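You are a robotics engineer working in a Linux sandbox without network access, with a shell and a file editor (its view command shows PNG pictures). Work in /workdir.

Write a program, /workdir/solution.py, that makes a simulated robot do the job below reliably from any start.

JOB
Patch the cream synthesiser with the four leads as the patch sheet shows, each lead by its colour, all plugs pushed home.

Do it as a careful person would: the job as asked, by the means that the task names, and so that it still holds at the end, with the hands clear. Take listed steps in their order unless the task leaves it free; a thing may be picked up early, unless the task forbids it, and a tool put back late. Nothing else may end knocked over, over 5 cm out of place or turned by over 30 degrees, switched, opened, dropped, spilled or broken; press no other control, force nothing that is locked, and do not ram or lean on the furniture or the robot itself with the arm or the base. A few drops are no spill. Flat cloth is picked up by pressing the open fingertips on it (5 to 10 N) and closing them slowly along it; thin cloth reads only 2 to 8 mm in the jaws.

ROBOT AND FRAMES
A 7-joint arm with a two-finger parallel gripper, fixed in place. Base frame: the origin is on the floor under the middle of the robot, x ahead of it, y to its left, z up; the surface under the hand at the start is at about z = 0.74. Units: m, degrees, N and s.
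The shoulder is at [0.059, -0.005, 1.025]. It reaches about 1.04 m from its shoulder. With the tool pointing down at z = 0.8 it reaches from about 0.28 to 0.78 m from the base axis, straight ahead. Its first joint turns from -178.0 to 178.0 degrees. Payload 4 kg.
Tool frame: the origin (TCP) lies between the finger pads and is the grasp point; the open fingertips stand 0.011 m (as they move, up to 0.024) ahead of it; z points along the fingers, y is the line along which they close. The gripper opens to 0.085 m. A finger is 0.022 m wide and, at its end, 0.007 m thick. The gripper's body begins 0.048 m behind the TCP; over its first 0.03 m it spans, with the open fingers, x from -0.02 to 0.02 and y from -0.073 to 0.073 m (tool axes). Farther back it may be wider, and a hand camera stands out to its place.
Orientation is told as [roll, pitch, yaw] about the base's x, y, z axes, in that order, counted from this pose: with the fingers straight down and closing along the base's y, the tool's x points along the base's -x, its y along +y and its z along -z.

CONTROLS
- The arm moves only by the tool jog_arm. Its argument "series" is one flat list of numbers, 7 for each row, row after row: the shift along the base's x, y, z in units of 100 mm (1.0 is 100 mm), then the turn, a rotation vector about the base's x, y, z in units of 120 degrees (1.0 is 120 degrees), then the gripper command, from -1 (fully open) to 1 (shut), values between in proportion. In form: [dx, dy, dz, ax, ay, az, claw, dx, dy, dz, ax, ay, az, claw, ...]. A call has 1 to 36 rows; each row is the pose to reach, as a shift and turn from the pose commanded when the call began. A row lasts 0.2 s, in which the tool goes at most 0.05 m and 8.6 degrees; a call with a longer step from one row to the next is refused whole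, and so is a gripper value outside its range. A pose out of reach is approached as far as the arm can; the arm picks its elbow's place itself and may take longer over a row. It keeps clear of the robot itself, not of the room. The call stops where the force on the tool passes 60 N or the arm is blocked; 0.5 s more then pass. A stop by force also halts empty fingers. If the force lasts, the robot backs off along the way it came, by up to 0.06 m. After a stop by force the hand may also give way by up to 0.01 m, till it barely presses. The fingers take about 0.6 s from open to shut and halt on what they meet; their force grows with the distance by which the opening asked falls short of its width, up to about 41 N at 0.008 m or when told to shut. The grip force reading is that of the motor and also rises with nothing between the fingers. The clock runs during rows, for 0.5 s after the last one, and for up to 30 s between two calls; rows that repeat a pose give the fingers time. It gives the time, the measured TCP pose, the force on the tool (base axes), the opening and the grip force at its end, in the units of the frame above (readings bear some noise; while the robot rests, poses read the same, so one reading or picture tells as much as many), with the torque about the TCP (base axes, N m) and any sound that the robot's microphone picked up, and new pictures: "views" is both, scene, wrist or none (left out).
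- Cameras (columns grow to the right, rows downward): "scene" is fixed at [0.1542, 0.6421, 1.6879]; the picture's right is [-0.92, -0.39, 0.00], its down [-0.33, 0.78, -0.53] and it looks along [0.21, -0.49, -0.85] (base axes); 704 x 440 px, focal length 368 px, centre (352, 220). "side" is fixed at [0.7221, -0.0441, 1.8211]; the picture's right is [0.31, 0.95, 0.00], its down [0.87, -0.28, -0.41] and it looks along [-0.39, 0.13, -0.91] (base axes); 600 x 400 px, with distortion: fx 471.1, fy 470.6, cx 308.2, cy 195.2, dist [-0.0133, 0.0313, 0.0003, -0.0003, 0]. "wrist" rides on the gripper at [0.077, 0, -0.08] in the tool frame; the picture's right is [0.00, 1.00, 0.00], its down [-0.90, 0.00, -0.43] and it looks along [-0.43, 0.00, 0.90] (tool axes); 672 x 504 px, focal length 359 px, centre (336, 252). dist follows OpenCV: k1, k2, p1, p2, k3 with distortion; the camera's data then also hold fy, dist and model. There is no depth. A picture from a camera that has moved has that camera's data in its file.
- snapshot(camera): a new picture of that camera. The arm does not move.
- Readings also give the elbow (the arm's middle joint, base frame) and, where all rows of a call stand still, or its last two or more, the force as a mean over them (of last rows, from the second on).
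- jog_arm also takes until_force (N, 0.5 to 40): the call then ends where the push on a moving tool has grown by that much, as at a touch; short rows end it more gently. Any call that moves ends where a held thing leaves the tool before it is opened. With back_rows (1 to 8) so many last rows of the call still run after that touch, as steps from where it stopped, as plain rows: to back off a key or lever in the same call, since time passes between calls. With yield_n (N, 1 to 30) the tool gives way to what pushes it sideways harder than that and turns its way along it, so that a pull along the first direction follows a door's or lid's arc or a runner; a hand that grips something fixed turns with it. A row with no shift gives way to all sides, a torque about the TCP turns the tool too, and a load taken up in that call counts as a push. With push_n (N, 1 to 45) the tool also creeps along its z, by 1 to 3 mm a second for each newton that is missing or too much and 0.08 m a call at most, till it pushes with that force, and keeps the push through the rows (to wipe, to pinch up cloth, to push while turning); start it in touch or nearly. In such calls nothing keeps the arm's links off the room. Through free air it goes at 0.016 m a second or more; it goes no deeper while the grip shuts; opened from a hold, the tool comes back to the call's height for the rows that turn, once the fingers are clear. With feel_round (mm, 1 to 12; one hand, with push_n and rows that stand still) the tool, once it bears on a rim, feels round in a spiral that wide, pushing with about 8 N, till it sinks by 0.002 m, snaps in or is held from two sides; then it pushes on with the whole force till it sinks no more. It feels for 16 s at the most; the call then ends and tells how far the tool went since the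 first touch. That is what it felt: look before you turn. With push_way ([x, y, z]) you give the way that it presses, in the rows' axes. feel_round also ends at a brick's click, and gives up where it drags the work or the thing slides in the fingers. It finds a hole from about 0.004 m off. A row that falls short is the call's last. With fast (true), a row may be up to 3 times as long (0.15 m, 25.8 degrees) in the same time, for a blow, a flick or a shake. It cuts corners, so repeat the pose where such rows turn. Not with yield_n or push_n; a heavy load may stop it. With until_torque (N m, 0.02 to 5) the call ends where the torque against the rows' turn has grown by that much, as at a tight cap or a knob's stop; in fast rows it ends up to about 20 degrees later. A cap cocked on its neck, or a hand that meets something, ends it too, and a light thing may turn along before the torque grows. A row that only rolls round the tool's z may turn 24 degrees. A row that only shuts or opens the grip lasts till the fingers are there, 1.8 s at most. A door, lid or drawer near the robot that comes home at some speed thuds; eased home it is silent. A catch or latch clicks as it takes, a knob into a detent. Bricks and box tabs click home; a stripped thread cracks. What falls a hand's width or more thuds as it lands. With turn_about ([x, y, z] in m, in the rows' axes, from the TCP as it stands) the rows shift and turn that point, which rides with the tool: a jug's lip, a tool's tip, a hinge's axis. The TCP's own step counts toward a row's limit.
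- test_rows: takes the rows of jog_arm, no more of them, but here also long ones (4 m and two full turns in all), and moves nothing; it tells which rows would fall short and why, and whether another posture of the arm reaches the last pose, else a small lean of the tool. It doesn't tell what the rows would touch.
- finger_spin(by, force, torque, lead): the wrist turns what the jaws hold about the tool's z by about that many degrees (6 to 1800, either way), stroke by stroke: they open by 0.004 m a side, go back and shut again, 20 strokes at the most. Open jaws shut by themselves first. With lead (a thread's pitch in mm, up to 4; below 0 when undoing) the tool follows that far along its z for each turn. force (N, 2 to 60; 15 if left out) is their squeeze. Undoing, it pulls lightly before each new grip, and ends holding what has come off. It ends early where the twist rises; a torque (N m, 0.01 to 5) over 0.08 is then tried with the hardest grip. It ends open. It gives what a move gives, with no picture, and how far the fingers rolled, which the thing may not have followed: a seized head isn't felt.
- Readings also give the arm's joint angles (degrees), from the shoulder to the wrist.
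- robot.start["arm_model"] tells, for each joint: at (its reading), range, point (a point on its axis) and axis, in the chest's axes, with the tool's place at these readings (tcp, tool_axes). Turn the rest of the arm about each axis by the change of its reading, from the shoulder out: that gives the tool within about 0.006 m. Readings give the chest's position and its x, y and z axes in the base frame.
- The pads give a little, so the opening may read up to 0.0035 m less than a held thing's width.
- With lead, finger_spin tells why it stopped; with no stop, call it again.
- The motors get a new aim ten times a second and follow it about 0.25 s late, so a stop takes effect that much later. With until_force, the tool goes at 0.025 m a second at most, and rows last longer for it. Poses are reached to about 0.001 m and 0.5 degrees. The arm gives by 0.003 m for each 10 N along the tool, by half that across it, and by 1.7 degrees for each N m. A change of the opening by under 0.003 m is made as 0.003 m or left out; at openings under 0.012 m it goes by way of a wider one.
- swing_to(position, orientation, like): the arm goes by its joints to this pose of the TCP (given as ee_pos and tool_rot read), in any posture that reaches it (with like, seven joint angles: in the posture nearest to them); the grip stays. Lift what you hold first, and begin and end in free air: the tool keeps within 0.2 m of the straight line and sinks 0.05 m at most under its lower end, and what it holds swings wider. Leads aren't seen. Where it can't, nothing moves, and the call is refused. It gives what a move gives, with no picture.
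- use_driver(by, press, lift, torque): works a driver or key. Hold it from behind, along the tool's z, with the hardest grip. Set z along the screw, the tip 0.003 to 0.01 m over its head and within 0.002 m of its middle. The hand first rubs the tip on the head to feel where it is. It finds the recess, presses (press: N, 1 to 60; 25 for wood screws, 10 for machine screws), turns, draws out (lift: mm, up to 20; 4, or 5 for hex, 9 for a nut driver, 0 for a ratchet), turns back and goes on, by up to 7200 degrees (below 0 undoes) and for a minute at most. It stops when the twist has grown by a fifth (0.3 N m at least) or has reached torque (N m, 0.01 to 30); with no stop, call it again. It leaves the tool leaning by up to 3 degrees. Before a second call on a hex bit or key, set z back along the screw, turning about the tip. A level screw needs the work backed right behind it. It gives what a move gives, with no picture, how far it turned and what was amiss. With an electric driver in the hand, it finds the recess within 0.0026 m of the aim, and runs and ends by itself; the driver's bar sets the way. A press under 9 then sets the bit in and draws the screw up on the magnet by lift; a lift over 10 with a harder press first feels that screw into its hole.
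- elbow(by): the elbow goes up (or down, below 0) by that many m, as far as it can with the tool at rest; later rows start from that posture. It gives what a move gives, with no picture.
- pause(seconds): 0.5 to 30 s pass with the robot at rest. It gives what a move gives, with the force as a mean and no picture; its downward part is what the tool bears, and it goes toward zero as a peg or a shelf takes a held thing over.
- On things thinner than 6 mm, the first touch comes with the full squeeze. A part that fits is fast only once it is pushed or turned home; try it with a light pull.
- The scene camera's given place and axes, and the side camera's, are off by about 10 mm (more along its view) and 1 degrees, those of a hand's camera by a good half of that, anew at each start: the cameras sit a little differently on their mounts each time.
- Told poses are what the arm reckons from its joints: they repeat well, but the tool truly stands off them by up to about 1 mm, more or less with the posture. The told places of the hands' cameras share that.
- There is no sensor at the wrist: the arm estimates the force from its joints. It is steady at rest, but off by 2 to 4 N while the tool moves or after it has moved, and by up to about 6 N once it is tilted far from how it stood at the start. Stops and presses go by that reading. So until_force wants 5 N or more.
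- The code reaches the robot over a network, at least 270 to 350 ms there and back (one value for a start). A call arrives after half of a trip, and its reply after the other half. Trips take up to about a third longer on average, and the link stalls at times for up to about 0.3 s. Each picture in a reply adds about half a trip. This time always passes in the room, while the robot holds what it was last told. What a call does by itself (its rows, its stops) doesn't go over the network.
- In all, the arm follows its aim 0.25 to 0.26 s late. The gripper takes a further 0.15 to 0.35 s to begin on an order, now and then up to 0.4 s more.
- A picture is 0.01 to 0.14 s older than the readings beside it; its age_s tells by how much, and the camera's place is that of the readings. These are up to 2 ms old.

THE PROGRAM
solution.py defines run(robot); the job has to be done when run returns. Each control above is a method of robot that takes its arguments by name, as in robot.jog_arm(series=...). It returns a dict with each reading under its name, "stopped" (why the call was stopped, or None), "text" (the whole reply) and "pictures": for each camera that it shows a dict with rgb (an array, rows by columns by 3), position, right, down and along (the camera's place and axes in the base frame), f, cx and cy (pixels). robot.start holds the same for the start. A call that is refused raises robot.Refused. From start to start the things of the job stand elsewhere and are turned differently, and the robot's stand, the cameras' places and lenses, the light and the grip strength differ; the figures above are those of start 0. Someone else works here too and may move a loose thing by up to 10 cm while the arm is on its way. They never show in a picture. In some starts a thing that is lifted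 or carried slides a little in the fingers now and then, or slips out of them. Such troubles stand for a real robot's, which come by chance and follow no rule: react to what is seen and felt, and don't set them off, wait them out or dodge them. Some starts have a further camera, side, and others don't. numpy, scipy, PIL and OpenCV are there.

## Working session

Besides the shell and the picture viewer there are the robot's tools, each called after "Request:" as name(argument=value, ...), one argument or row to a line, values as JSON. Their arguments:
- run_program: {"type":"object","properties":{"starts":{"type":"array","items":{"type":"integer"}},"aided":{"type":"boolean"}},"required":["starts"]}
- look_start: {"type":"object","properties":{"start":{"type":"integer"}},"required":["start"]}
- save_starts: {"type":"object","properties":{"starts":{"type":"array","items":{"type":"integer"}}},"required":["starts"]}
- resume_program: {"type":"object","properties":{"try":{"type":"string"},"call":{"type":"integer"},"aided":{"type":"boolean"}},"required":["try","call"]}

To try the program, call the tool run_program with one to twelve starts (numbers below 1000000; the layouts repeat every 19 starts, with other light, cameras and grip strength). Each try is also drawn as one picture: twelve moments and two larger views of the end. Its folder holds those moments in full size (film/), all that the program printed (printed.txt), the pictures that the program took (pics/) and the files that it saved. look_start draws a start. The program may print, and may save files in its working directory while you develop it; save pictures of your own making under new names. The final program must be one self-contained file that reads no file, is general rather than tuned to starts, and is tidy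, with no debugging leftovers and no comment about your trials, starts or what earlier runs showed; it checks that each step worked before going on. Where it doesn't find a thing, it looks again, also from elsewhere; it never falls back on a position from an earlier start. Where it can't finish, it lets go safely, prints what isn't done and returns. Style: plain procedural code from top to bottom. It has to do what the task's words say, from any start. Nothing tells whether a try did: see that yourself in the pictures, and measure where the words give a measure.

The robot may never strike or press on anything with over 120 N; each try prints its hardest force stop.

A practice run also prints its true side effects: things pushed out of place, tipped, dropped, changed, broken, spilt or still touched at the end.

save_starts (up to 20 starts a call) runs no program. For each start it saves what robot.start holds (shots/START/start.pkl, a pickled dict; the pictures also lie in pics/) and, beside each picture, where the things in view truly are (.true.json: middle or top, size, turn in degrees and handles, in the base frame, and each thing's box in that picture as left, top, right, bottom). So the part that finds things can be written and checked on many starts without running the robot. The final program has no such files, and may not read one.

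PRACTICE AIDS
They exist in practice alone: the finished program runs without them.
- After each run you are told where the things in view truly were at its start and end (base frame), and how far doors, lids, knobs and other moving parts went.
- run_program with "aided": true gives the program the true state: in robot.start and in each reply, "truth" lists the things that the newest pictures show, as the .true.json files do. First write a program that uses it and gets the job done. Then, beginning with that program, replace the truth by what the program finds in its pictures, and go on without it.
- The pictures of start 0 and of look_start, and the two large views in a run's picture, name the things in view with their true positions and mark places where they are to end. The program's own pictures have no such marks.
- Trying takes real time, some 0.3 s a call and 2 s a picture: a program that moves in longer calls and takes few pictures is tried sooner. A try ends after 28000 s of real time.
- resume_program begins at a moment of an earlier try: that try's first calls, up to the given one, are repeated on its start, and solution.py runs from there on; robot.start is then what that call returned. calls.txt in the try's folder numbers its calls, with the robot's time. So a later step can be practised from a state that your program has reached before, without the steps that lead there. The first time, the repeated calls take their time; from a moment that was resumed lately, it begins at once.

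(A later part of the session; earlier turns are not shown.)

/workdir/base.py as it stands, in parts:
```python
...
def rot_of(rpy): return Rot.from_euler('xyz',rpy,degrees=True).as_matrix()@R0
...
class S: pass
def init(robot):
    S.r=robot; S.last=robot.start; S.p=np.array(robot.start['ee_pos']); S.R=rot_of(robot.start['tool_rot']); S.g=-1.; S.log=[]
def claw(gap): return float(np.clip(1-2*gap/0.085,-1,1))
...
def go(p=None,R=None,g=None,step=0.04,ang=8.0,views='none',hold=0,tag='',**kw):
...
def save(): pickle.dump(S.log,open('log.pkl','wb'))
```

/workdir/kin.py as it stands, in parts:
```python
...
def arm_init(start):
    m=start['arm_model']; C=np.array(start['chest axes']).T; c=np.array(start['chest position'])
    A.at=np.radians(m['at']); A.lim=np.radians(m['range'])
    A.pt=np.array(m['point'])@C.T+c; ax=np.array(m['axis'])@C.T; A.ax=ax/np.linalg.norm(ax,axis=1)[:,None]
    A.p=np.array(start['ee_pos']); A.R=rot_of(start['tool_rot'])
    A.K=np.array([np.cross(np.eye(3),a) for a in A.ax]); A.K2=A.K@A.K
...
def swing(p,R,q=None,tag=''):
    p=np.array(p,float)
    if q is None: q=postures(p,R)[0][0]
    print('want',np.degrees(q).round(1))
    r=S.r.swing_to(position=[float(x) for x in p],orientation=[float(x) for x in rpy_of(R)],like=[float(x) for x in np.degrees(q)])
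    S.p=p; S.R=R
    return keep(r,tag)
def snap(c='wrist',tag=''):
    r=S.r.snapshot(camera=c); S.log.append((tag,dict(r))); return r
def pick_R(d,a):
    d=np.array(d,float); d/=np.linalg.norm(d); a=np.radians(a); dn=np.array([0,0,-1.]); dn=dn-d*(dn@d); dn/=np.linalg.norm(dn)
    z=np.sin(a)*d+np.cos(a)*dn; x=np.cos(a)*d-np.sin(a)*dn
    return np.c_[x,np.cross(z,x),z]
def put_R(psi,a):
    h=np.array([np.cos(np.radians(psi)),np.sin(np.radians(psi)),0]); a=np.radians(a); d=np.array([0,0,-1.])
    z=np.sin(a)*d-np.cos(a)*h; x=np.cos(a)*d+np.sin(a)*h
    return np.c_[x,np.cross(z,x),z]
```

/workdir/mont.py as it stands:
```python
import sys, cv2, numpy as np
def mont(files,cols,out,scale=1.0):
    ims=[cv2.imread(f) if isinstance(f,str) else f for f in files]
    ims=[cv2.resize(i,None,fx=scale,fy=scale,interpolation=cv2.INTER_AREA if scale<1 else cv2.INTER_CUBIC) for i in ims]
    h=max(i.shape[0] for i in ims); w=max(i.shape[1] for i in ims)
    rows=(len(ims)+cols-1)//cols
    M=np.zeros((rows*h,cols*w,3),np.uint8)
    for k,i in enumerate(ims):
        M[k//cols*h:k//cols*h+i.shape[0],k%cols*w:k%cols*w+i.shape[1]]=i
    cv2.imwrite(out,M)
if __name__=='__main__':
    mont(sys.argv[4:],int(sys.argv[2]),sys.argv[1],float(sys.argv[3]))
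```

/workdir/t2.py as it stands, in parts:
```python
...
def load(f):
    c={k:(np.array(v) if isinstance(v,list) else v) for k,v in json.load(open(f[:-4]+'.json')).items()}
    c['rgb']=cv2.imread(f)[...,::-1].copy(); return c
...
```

View /workdir/v/a.png

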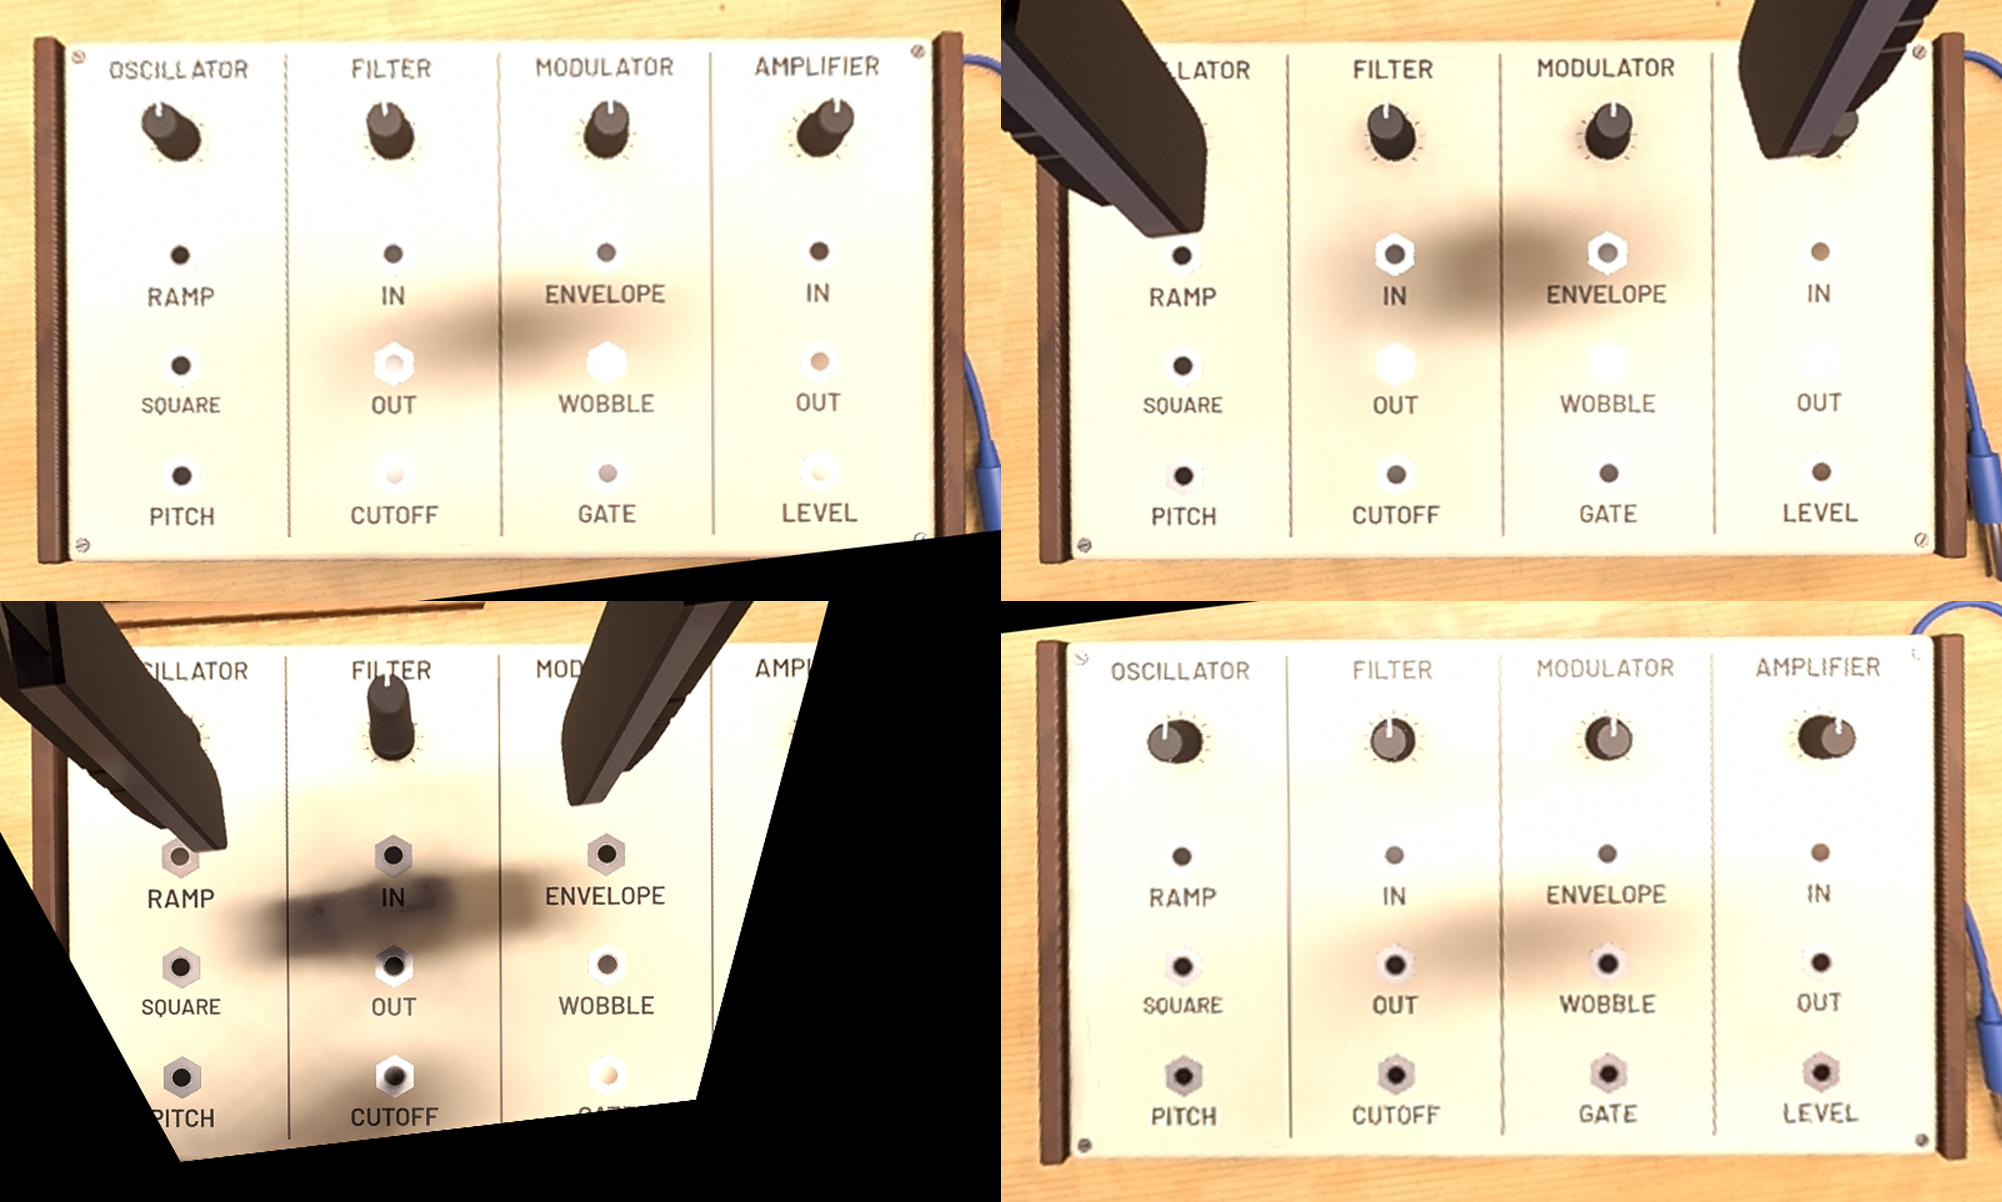

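```bash
cd /workdir; cat > e3.py <<'E'
yaw=np.radians(-96.65); U=np.array([np.cos(yaw),np.sin(yaw),0]); V=np.array([-np.sin(yaw),np.cos(yaw),0]); C=np.array([0.4152,0.064,0.7983])
def sock(c,r): return C+(c-1.5)*0.085*U+(0.0187-0.044*r)*V
def truth(r,col):
    for t in r.get('truth',[]):
        if t['name'].startswith(col): print('    ',t)
def pick(tip,d,a,at=0.049,h=0.0012,gap=0.024):
    d=np.array(d,float); d/=np.linalg.norm(d); R=pick_R(d,a)
    corner=np.array(tip)-at*d+[0,0,-0.007+h]
    p=corner-R@[-0.011,0,0.024]
    go(g=claw(gap))
    swing(p+[0,0,0.07],R); snap()
    go(p+[0,0,0.01],hold=1,views='wrist')
    r=go(p-[0,0,0.004],until_force=5,step=0.002); print('touch',np.array(r['ee_pos'])-p)
    go(p,hold=1,views='both')
    r=go(g=1,hold=3,views='wrist')
    return R.T@(np.array(tip)-p)
def run(robot):
    init(robot); arm_init(robot.start)
    a=55
    d=np.array([-1,-0.03,0]); tip=np.array([0.296,-0.196,0.747])+0.037*d
    t=pick(tip,d,a); print('tip in tool',t)
    r=go(S.p+[0,0,0.06],views='both',hold=1); truth(r,'blue')
    r=go(S.p+[0,0,0.06],views='both',hold=1); truth(r,'blue')
    R=put_R(-20,a); s=sock(3,0)
    swing(s+[0,0,0.05]-R@t,R); r=snap('scene'); truth(r,'blue'); snap()
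    r=go(s+[0,0,0.008]-R@t,views='both',hold=1); truth(r,'blue')
    r=go(s+[0,0,-0.035]-R@t,views='both',until_force=8,step=0.002); truth(r,'blue'); print(r['text']); print('tip',S.p+R@t-s)
    save()
E
cat base.py kin.py e3.py > solution.py
```

```text
(no output)
```

Request:
run_program(
  starts=[0],
  aided=true,
)

```text
start 0: the program ran to its end; ended at 34 s after 14 calls; force stops 0; side effects: ps blue a is still touched; ps blue is still touched; picture: runs/004_start0/film.png
truly, at the start (base frame, m): red patch lead middle [0.457, 0.488, 0.744]; red patch plug middle [0.344, 0.417, 0.747], turned 119.0 degrees; red patch plug middle [0.328, 0.454, 0.747], turned -72.0 degrees; blue patch lead middle [0.427, -0.171, 0.744]; blue patch plug middle [0.296, -0.196, 0.747], turned 102.0 degrees; blue patch plug middle [0.295, -0.156, 0.747], turned -94.0 degrees; yellow patch lead middle [0.444, -0.247, 0.744]; yellow patch plug middle [0.313, -0.276, 0.747], turned 106.0 degrees; yellow patch plug middle [0.31, -0.236, 0.747], turned -96.0 degrees; green patch lead middle [0.441, -0.321, 0.744]; green patch plug middle [0.311, -0.351, 0.747], turned 103.0 degrees; green patch plug middle [0.308, -0.311, 0.747], turned -101.0 degrees; patch synthesiser amplifier knob middle [0.463, -0.07, 0.807], turned to 135.0 degrees (shut 0.0, open 270.0); patch synthesiser modulator knob middle [0.473, 0.014, 0.807], turned to 135.0 degrees (shut 0.0, open 270.0); patch synthesiser middle [0.415, 0.064, 0.77], turned -97.0 degrees; patch synthesiser filter knob middle [0.483, 0.098, 0.807], turned to 135.0 degrees (shut 0.0, open 270.0)
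truly, at the end (base frame, m): red patch lead middle [0.457, 0.488, 0.744]; red patch plug middle [0.344, 0.417, 0.747], turned 119.0 degrees; red patch plug middle [0.328, 0.454, 0.747], turned -72.0 degrees; blue patch lead middle [0.438, -0.101, 0.794]; blue patch plug middle [0.418, -0.065, 0.817], turned 166.0 degrees; blue patch plug middle [0.293, -0.137, 0.747], turned -82.0 degrees; yellow patch lead middle [0.444, -0.247, 0.744]; yellow patch plug middle [0.313, -0.276, 0.747], turned 106.0 degrees; yellow patch plug middle [0.31, -0.236, 0.747], turned -92.0 degrees; green patch lead middle [0.441, -0.321, 0.744]; green patch plug middle [0.311, -0.351, 0.747], turned 103.0 degrees; green patch plug middle [0.308, -0.311, 0.747], turned -101.0 degrees; patch synthesiser amplifier knob middle [0.463, -0.07, 0.807], turned to 135.0 degrees (shut 0.0, open 270.0); patch synthesiser modulator knob middle [0.473, 0.014, 0.807], turned to 135.0 degrees (shut 0.0, open 270.0); patch synthesiser middle [0.415, 0.064, 0.77], turned -97.0 degrees; patch synthesiser filter knob middle [0.483, 0.098, 0.807], turned to 135.0 degrees (shut 0.0, open 270.0)
truly, parts that move: patch synthesiser amplifier knob turns from 0 (shut) to 270 (open) degrees: 135 at the start, 135 to 135 on the way, 135 at the end; patch synthesiser modulator knob turns from 0 (shut) to 270 (open) degrees: 135 at the start, 135 to 135 on the way, 135 at the end; patch synthesiser filter knob turns from 0 (shut) to 270 (open) degrees: 135 at the start, 135 to 135 on the way, 135 at the end
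 {'name': 'blue patch lead', 'centre': [0.434, -0.101, 0.812], 'corners': [[0.328, -0.131, 0.747], [0.492, -0.136, 0.799], [0.488, -0.094, 0.828], [0.414, -0.041, 0.887]], 'top_z': 0.903}
     {'name': 'blue patch plug', 'centre': [0.418, -0.065, 0.844], 'size': [0.014, 0.014, 0.074], 'yaw': 165.0, 'tilt': 2, 'foot_top_z': [0.807, 0.881]}
     {'name': 'blue patch plug', 'centre': [0.293, -0.136, 0.747], 'size': [0.014, 0.014, 0.074], 'yaw': -81.0, 'tilt': 90, 'foot_top_z': [0.737, 0.757]}
time_s: 33.3
ee_pos: [0.4345, -0.0705, 0.8415]
tool_rot: [0.0, -35.1, 160.0]
force: [-1.0, -0.6, 1.1]
ft_torque: [0.02, -0.11, -0.03]
finger_gap: 0.0141
grasp_force: 41.4
joint angles: [-12.8, 49.2, 1.7, 81.4, -4.6, 84.4, -3.8]
elbow: [0.37, -0.0761, 1.299]
joints allow a turn about the tool's z of: [220.0, -240.0]
chest position: [-0.0, 0.0001, 1.0246]
chest axes: [[1.0, 0.0, 0.0], [0.0, 1.0, 0.0], [0.0, 0.0, 1.0]]
stopped in row 17: the force on the tool changed by as much as was asked; the commanded pose now lies on the row's line, as far along as the tool got
 t 33.3 p [0.4345, -0.0705, 0.8415] rot [0.0, -35.1, 160.0] F [-1.0, -0.6, 1.1] T [0.02, -0.11, -0.03] gap 0.0141 gf 41.4 q [-12.8, 49.2, 1.7, 81.4, -4.6, 84.4, -3.8] stopped stopped in row 17: the force on the tool changed by as much as was asked; the commanded pose now lies on the row's line, as far along as the tool got
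     {'name': 'blue patch lead', 'centre': [0.438, -0.101, 0.794], 'corners': [[0.328, -0.132, 0.747], [0.501, -0.132, 0.778], [0.495, -0.096, 0.808], [0.414, -0.042, 0.865]], 'top_z': 0.876}
     {'name': 'blue patch plug', 'centre': [0.418, -0.065, 0.817], 'size': [0.014, 0.014, 0.074], 'yaw': 166.0, 'tilt': 1, 'foot_top_z': [0.78, 0.854]}
     {'name': 'blue patch plug', 'centre': [0.293, -0.137, 0.747], 'size': [0.014, 0.014, 0.074], 'yaw': -82.0, 'tilt': 90, 'foot_top_z': [0.737, 0.757]}
time_s: 33.3
ee_pos: [0.4345, -0.0705, 0.8415]
tool_rot: [0.0, -35.1, 160.0]
force: [-1.0, -0.6, 1.1]
ft_torque: [0.02, -0.11, -0.03]
finger_gap: 0.0141
grasp_force: 41.4
joint angles: [-12.8, 49.2, 1.7, 81.4, -4.6, 84.4, -3.8]
elbow: [0.37, -0.0761, 1.299]
joints allow a turn about the tool's z of: [220.0, -240.0]
chest position: [-0.0, 0.0001, 1.0246]
chest axes: [[1.0, 0.0, 0.0], [0.0, 1.0, 0.0], [0.0, 0.0, 1.0]]
stopped in row 17: the force on the tool changed by as much as was asked; the commanded pose now lies on the row's line, as far along as the tool got
tip [-0.00046188  0.00011403 -0.01915031]
```

```bash
cd /workdir; grep -v "{'name" runs/004_start0/printed.txt | head -30; python3 mont.py v/a.png 3 1 $(ls runs/004_start0/pics/*wrist.png | tail -9);  python3 - <<'E'
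import cv2,glob
from mont import mont
mont([cv2.imread(f)[20:260,250:520] for f in sorted(glob.glob('runs/004_start0/pics/*scene.png'))[1:]],3,'v/b.png',2.4)
E
```

```text
 t 1.3 p [0.3894, -0.1912, 1.1131] rot [0.0, 0.0, 0.0] F [0.0, 0.0, -0.4] T [0.01, -0.03, -0.07] gap 0.0237 gf 0.0 q [-6.5, 9.3, 29.1, 84.9, -4.5, 87.0, -144.5] stopped None
want [  -4.4   59.    28.    85.5    2.5   88.4 -148.6]
 t 4.5 p [0.321, -0.1953, 0.8342] rot [-0.2, 54.9, 1.4] F [-0.1, -2.6, 1.4] T [0.33, -0.22, -0.29] gap 0.0237 gf 0.0 q [-4.3, 59.1, 28.5, 85.5, 2.2, 88.5, -148.4] stopped None
 t 6.5 p [0.3209, -0.1957, 0.774] rot [-0.1, 54.9, 1.4] F [0.1, -1.3, 1.8] T [0.11, -0.23, -0.12] gap 0.0237 gf 0.0 q [-5.4, 65.5, 26.4, 84.4, 0.4, 83.4, -150.2] stopped None
time_s: 9.4
ee_pos: [0.3217, -0.1954, 0.7627]
tool_rot: [-0.1, 54.9, 1.5]
force: [-0.2, -2.4, 2.2]
ft_torque: [0.23, -0.22, -0.34]
finger_gap: 0.0237
grasp_force: 0.0
joint angles: [-5.5, 66.8, 26.3, 83.8, -0.1, 82.7, -150.3]
elbow: [0.4459, -0.043, 1.188]
joints allow a turn about the tool's z of: [80.0, -360.0]
chest position: [-0.0, 0.0001, 1.0246]
chest axes: [[1.0, 0.0, 0.0], [0.0, 1.0, 0.0], [0.0, 0.0, 1.0]]
stopped in row 8: the force on the tool changed by as much as was asked; the commanded pose now lies on the row's line, as far along as the tool got
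 t 9.4 p [0.3217, -0.1954, 0.7627] rot [-0.1, 54.9, 1.5] F [-0.2, -2.4, 2.2] T [0.23, -0.22, -0.34] gap 0.0237 gf 0.0 q [-5.5, 66.8, 26.3, 83.8, -0.1, 82.7, -150.3] stopped stopped in row 8: the force on the tool changed by as much as was asked; the commanded pose now lies on the row's line, as far along as the tool got
touch [ 0.00037773 -0.00015967 -0.00127651]
 t 10.7 p [0.3211, -0.1953, 0.764] rot [-0.1, 54.8, 1.4] F [0.8, -1.7, 1.0] T [0.28, -0.01, -0.24] gap 0.0237 gf 0.1 q [-5.4, 66.6, 26.3, 84.1, -0.1, 82.7, -150.3] stopped None
 t 13.0 p [0.3211, -0.1954, 0.764] rot [-0.1, 54.8, 1.4] F [0.6, -1.7, 1.1] T [0.28, -0.04, -0.23] gap 0.0141 gf 41.3 q [-5.4, 66.6, 26.3, 84.1, -0.1, 82.7, -150.3] stopped None
tip in tool [2.18563272e-02 9.50587120e-19 6.08117068e-02]
 t 14.6 p [0.3209, -0.1951, 0.824] rot [-0.2, 54.8, 1.4] F [-0.2, -1.2, 1.0] T [0.14, -0.19, -0.16] gap 0.0141 gf 41.3 q [-4.3, 60.1, 28.4, 85.5, 1.7, 87.5, -148.5] stopped None
 t 16.4 p [0.3208, -0.1953, 0.8843] rot [-0.1, 54.9, 1.4] F [-1.1, -1.5, 2.0] T [0.04, -0.31, -0.21] gap 0.0141 gf 40.7 q [-3.9, 53.8, 29.1, 85.3, 4.4, 93.3, -147.5] stopped None
want [-12.9  43.5   1.6  78.2  -4.3  93.1  -4.5]
 t 26.3 p [0.4345, -0.0709, 0.9101] rot [-0.2, -34.8, 159.9] F [-1.4, -3.2, 0.9] T [0.37, -0.3, -0.39] gap 0.0141 gf 41.1 q [-13.1, 43.4, 1.7, 78.5, -4.5, 92.8, -4.4] stopped None
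 t 28.7 p [0.4347, -0.0712, 0.8686] rot [0.0, -35.1, 160.0] F [0.1, -2.4, 0.7] T [0.11, -0.13, -0.17] gap 0.0141 gf 40.6 q [-12.9, 46.9, 1.7, 80.3, -4.4, 87.8, -4.0] stopped None
time_s: 33.3
ee_pos: [0.4345, -0.0705, 0.8415]
tool_rot: [0.0, -35.1, 160.0]
```

View /workdir/v/a.png

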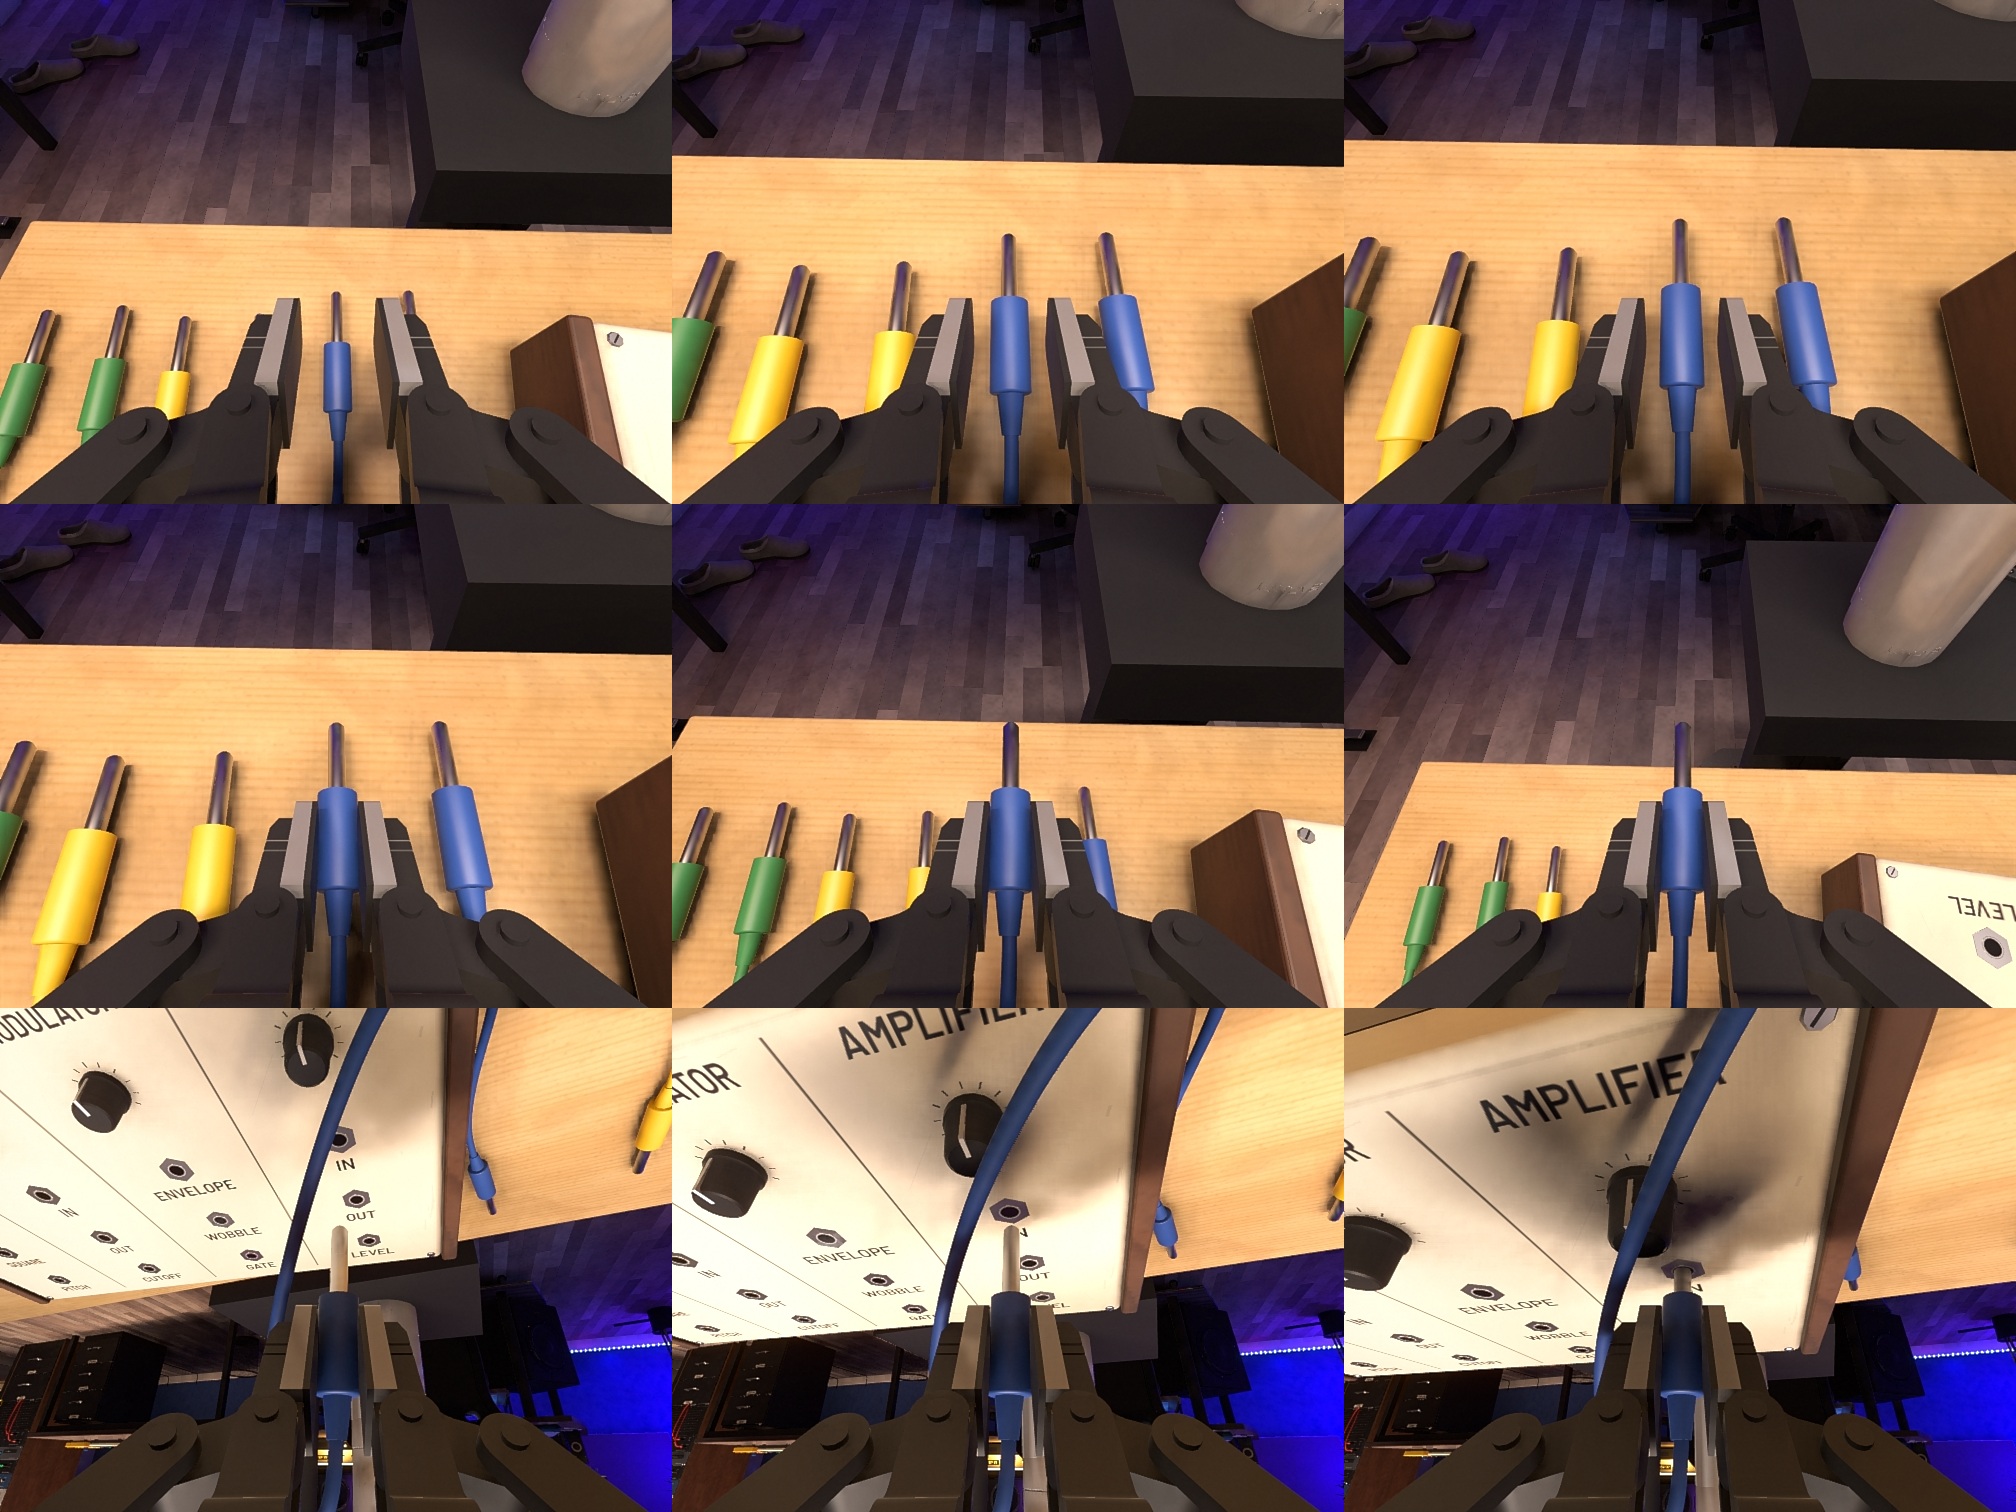

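View /workdir/v/b.png

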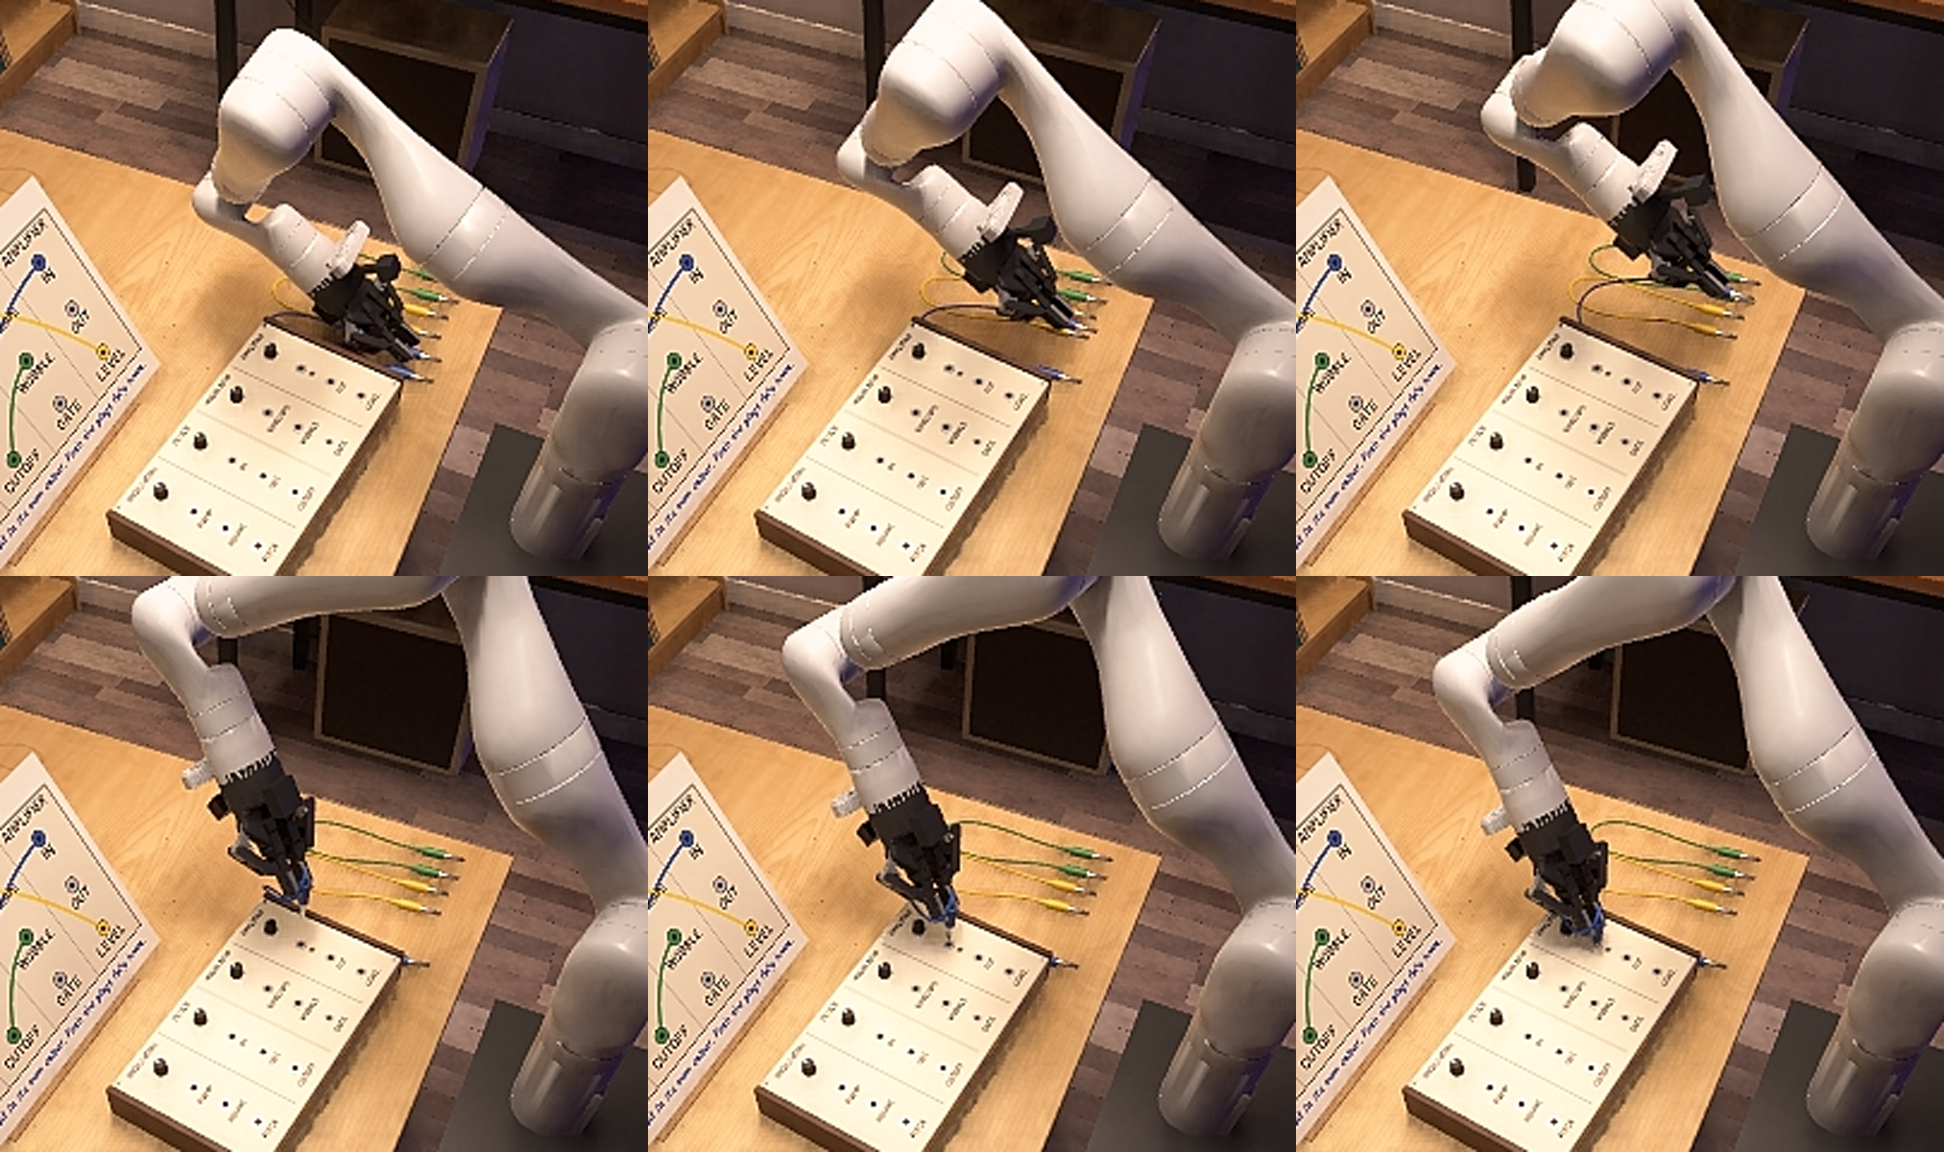

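```bash
cd /workdir; cat runs/004_start0/calls.txt; python3 - <<'E'
src=open('e3.py').read()
open('x.py','w').write(src[:src.index('def run')])
E
cat > e4.py <<'E'
def run(robot):
    import os
    print(os.getcwd(),os.listdir('.'),list(robot.start.keys()))
    init(robot); S.g=1
    try: arm_init(pickle.load(open('/workdir/shots/0/start.pkl','rb')))
    except Exception as e: print(e); arm_init(robot.start)
    t=np.array([0.021856,0,0.060812]); s=sock(3,0)
    p=S.p.copy()
    for k in range(1,14):
        r=go(p-[0,0,0.0015*k],hold=2); print(r['text'].split('\n')[-1] if 'sound' not in r['text'] else r['text']); print('tip',(np.array(r['ee_pos'])+rot_of(r['tool_rot'])@t-s).round(4),r['force'])
        if r['force'][2]>35: break
    truth(snap(),'blue')
    go(S.p+[0,0,0.002],hold=1)
    go(g=claw(0.026),hold=2,views='wrist')
    r=go(S.p-0.05*S.R[:,2],views='both',hold=1); truth(r,'blue')
    r=go(S.p+[0,0,0.1],views='both',hold=1); truth(r,'blue')
    swing([0.40,-0.1,1.0],rot_of([0,0,180])); truth(snap(),'blue'); snap('side')
    save()
E
cat base.py kin.py x.py e4.py > solution.py
```

```text
1 1.3 s jog_arm
2 4.5 s swing_to
3 4.9 s snapshot
4 6.5 s jog_arm
5 9.4 s jog_arm
6 10.7 s jog_arm
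7 13.0 s jog_arm
8 14.6 s jog_arm
9 16.4 s jog_arm
10 26.3 s swing_to
11 26.6 s snapshot
12 27.1 s snapshot
13 28.7 s jog_arm
14 33.3 s jog_arm
```

Request:
resume_program(
  try="runs/004_start0",
  call=14,
  aided=true,
)

```text
start 0: the program ran to its end; ended at 64 s after 21 calls; force stops 0; side effects: none; picture: runs/005_start0/film.png
truly, at the start (base frame, m): red patch lead middle [0.457, 0.488, 0.744]; red patch plug middle [0.344, 0.417, 0.747], turned 119.0 degrees; red patch plug middle [0.328, 0.454, 0.747], turned -72.0 degrees; blue patch lead middle [0.427, -0.171, 0.744]; blue patch plug middle [0.296, -0.196, 0.747], turned 102.0 degrees; blue patch plug middle [0.295, -0.156, 0.747], turned -94.0 degrees; yellow patch lead middle [0.444, -0.247, 0.744]; yellow patch plug middle [0.313, -0.276, 0.747], turned 106.0 degrees; yellow patch plug middle [0.31, -0.236, 0.747], turned -96.0 degrees; green patch lead middle [0.441, -0.321, 0.744]; green patch plug middle [0.311, -0.351, 0.747], turned 103.0 degrees; green patch plug middle [0.308, -0.311, 0.747], turned -101.0 degrees; patch synthesiser amplifier knob middle [0.463, -0.07, 0.807], turned to 135.0 degrees (shut 0.0, open 270.0); patch synthesiser modulator knob middle [0.473, 0.014, 0.807], turned to 135.0 degrees (shut 0.0, open 270.0); patch synthesiser middle [0.415, 0.064, 0.77], turned -97.0 degrees; patch synthesiser filter knob middle [0.483, 0.098, 0.807], turned to 135.0 degrees (shut 0.0, open 270.0)
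truly, at the end (base frame, m): red patch lead middle [0.457, 0.488, 0.744]; red patch plug middle [0.344, 0.417, 0.747], turned 119.0 degrees; red patch plug middle [0.328, 0.454, 0.747], turned -72.0 degrees; blue patch lead middle [0.441, -0.1, 0.789]; blue patch plug middle [0.418, -0.065, 0.805], turned 166.0 degrees; blue patch plug middle [0.293, -0.136, 0.747], turned -83.0 degrees; yellow patch lead middle [0.444, -0.247, 0.744]; yellow patch plug middle [0.313, -0.276, 0.747], turned 106.0 degrees; yellow patch plug middle [0.31, -0.236, 0.747], turned -92.0 degrees; green patch lead middle [0.441, -0.321, 0.744]; green patch plug middle [0.311, -0.351, 0.747], turned 103.0 degrees; green patch plug middle [0.308, -0.311, 0.747], turned -101.0 degrees; patch synthesiser amplifier knob middle [0.463, -0.07, 0.807], turned to 135.0 degrees (shut 0.0, open 270.0); patch synthesiser modulator knob middle [0.473, 0.014, 0.807], turned to 135.0 degrees (shut 0.0, open 270.0); patch synthesiser middle [0.415, 0.064, 0.77], turned -97.0 degrees; patch synthesiser filter knob middle [0.483, 0.098, 0.807], turned to 135.0 degrees (shut 0.0, open 270.0)
truly, parts that move: patch synthesiser amplifier knob turns from 0 (shut) to 270 (open) degrees: 135 at the start, 135 to 135 on the way, 135 at the end; patch synthesiser modulator knob turns from 0 (shut) to 270 (open) degrees: 135 at the start, 135 to 135 on the way, 135 at the end; patch synthesiser filter knob turns from 0 (shut) to 270 (open) degrees: 135 at the start, 135 to 135 on the way, 135 at the end
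.014, 0.074], 'yaw': -82.0, 'tilt': 90, 'foot_top_z': [0.737, 0.757]}
 t 53.9 p [0.4349, -0.071, 0.8299] rot [-0.1, -35.6, 160.1] F [-1.7, -0.8, 15.0] T [0.24, 0.2, 0.1] gap 0.0141 gf 41.1 q [-12.9, 50.7, 1.7, 81.1, -4.6, 83.7, -3.5] stopped None
 t 56.1 p [0.4349, -0.0711, 0.8299] rot [-0.1, -35.6, 160.1] F [-0.3, -0.5, 0.9] T [0.03, -0.11, 0.07] gap 0.0255 gf 0.1 q [-13.0, 50.7, 1.7, 81.2, -4.6, 83.7, -3.5] stopped None
 t 57.7 p [0.4619, -0.0804, 0.8654] rot [-0.1, -34.9, 160.1] F [0.5, -2.3, 2.7] T [0.14, -0.16, -0.28] gap 0.0255 gf 0.1 q [-13.1, 50.2, 1.9, 73.5, -4.5, 91.1, -3.8] stopped None
     {'name': 'blue patch lead', 'centre': [0.441, -0.1, 0.789], 'corners': [[0.328, -0.132, 0.747], [0.505, -0.13, 0.771], [0.497, -0.086, 0.803], [0.415, -0.043, 0.854]], 'top_z': 0.865}
     {'name': 'blue patch plug', 'centre': [0.418, -0.065, 0.805], 'size': [0.014, 0.014, 0.074], 'yaw': 166.0, 'tilt': 0, 'foot_top_z': [0.768, 0.843]}
     {'name': 'blue patch plug', 'centre': [0.293, -0.136, 0.747], 'size': [0.014, 0.014, 0.074], 'yaw': -83.0, 'tilt': 90, 'foot_top_z': [0.737, 0.757]}
 t 59.7 p [0.4619, -0.0805, 0.9661] rot [-0.1, -34.8, 160.1] F [-1.4, -1.3, 0.4] T [0.03, -0.17, -0.09] gap 0.0255 gf 0.0 q [-13.1, 43.6, 2.0, 66.8, -4.4, 104.4, -4.7] stopped None
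     {'name': 'blue patch lead', 'centre': [0.441, -0.1, 0.789], 'corners': [[0.328, -0.132, 0.747], [0.505, -0.13, 0.771], [0.497, -0.086, 0.803], [0.415, -0.043, 0.854]], 'top_z': 0.865}
     {'name': 'blue patch plug', 'centre': [0.418, -0.065, 0.805], 'size': [0.014, 0.014, 0.074], 'yaw': 166.0, 'tilt': 0, 'foot_top_z': [0.768, 0.843]}
     {'name': 'blue patch plug', 'centre': [0.293, -0.136, 0.747], 'size': [0.014, 0.014, 0.074], 'yaw': -83.0, 'tilt': 90, 'foot_top_z': [0.737, 0.757]}
want [-11.7   9.3   5.8 105.3  -1.   65.5  17.9]
 t 63.1 p [0.3999, -0.1004, 0.9996] rot [-0.1, -0.1, 180.0] F [0.2, -0.4, -0.7] T [-0.14, 0.14, 0.0] gap 0.0255 gf 0.2 q [-14.5, 9.4, 2.6, 105.1, -0.5, 65.6, 17.2] stopped None
     {'name': 'blue patch lead', 'centre': [0.441, -0.1, 0.789], 'corners': [[0.328, -0.132, 0.747], [0.505, -0.13, 0.771], [0.497, -0.086, 0.803], [0.415, -0.043, 0.854]], 'top_z': 0.865}
     {'name': 'blue patch plug', 'centre': [0.418, -0.065, 0.805], 'size': [0.014, 0.014, 0.074], 'yaw': 166.0, 'tilt': 0, 'foot_top_z': [0.768, 0.843]}
     {'name': 'blue patch plug', 'centre': [0.293, -0.136, 0.747], 'size': [0.014, 0.014, 0.074], 'yaw': -83.0, 'tilt': 90, 'foot_top_z': [0.737, 0.757]}
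```

```bash
cd /workdir; grep -v "{'name" runs/005_start0/printed.txt | grep -v "^ t \|^chest" | cut -c1-300| head -60; python3 mont.py v/a.png 3 1 $(ls runs/005_start0/pics/*wrist.png | tail -5) $(ls runs/005_start0/pics/*side.png | tail -1)
```

```text
/workdir/runs/005_start0 ['.link', 'solution.py', 'printed.txt', 'pics'] ['stopped', 'text', 'time_s', 'ee_pos', 'tool_rot', 'force', 'ft_torque', 'finger_gap', 'grasp_force', 'joint angles', 'elbow', "joints allow a turn about the tool's z of", 'chest position', 'chest axes', 'stopped in row 17', '
tip [-0.0008  0.0002 -0.0194] [-1.3, -0.5, 4.1]
tip [-0.0009  0.0004 -0.0193] [-1.5, -0.5, 8.2]
tip [-0.0008  0.0003 -0.0196] [-1.5, -0.4, 10.0]
tip [-0.0008  0.0003 -0.0199] [-1.6, -0.5, 11.4]
tip [-0.0007  0.0002 -0.0204] [-1.5, -0.4, 14.0]
tip [-0.0006  0.0002 -0.0231] [-1.8, -1.0, 10.8]
tip [-0.0009  0.     -0.0251] [-1.7, -1.1, 10.6]
tip [-0.0006  0.     -0.0268] [-1.1, -0.4, 11.5]
tip [-0.0006  0.0001 -0.0277] [-1.5, -0.7, 11.1]
heard: snap
tip [-0.0008  0.0001 -0.0295] [-1.6, -0.5, 10.4]
tip [-0.0006 -0.0001 -0.0306] [-1.5, -0.7, 12.5]
tip [-0.0005 -0.0001 -0.0306] [-1.8, -0.5, 14.8]
tip [-0.0006 -0.0001 -0.0306] [-2.3, -0.8, 16.8]
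want [-11.7   9.3   5.8 105.3  -1.   65.5  17.9]
```

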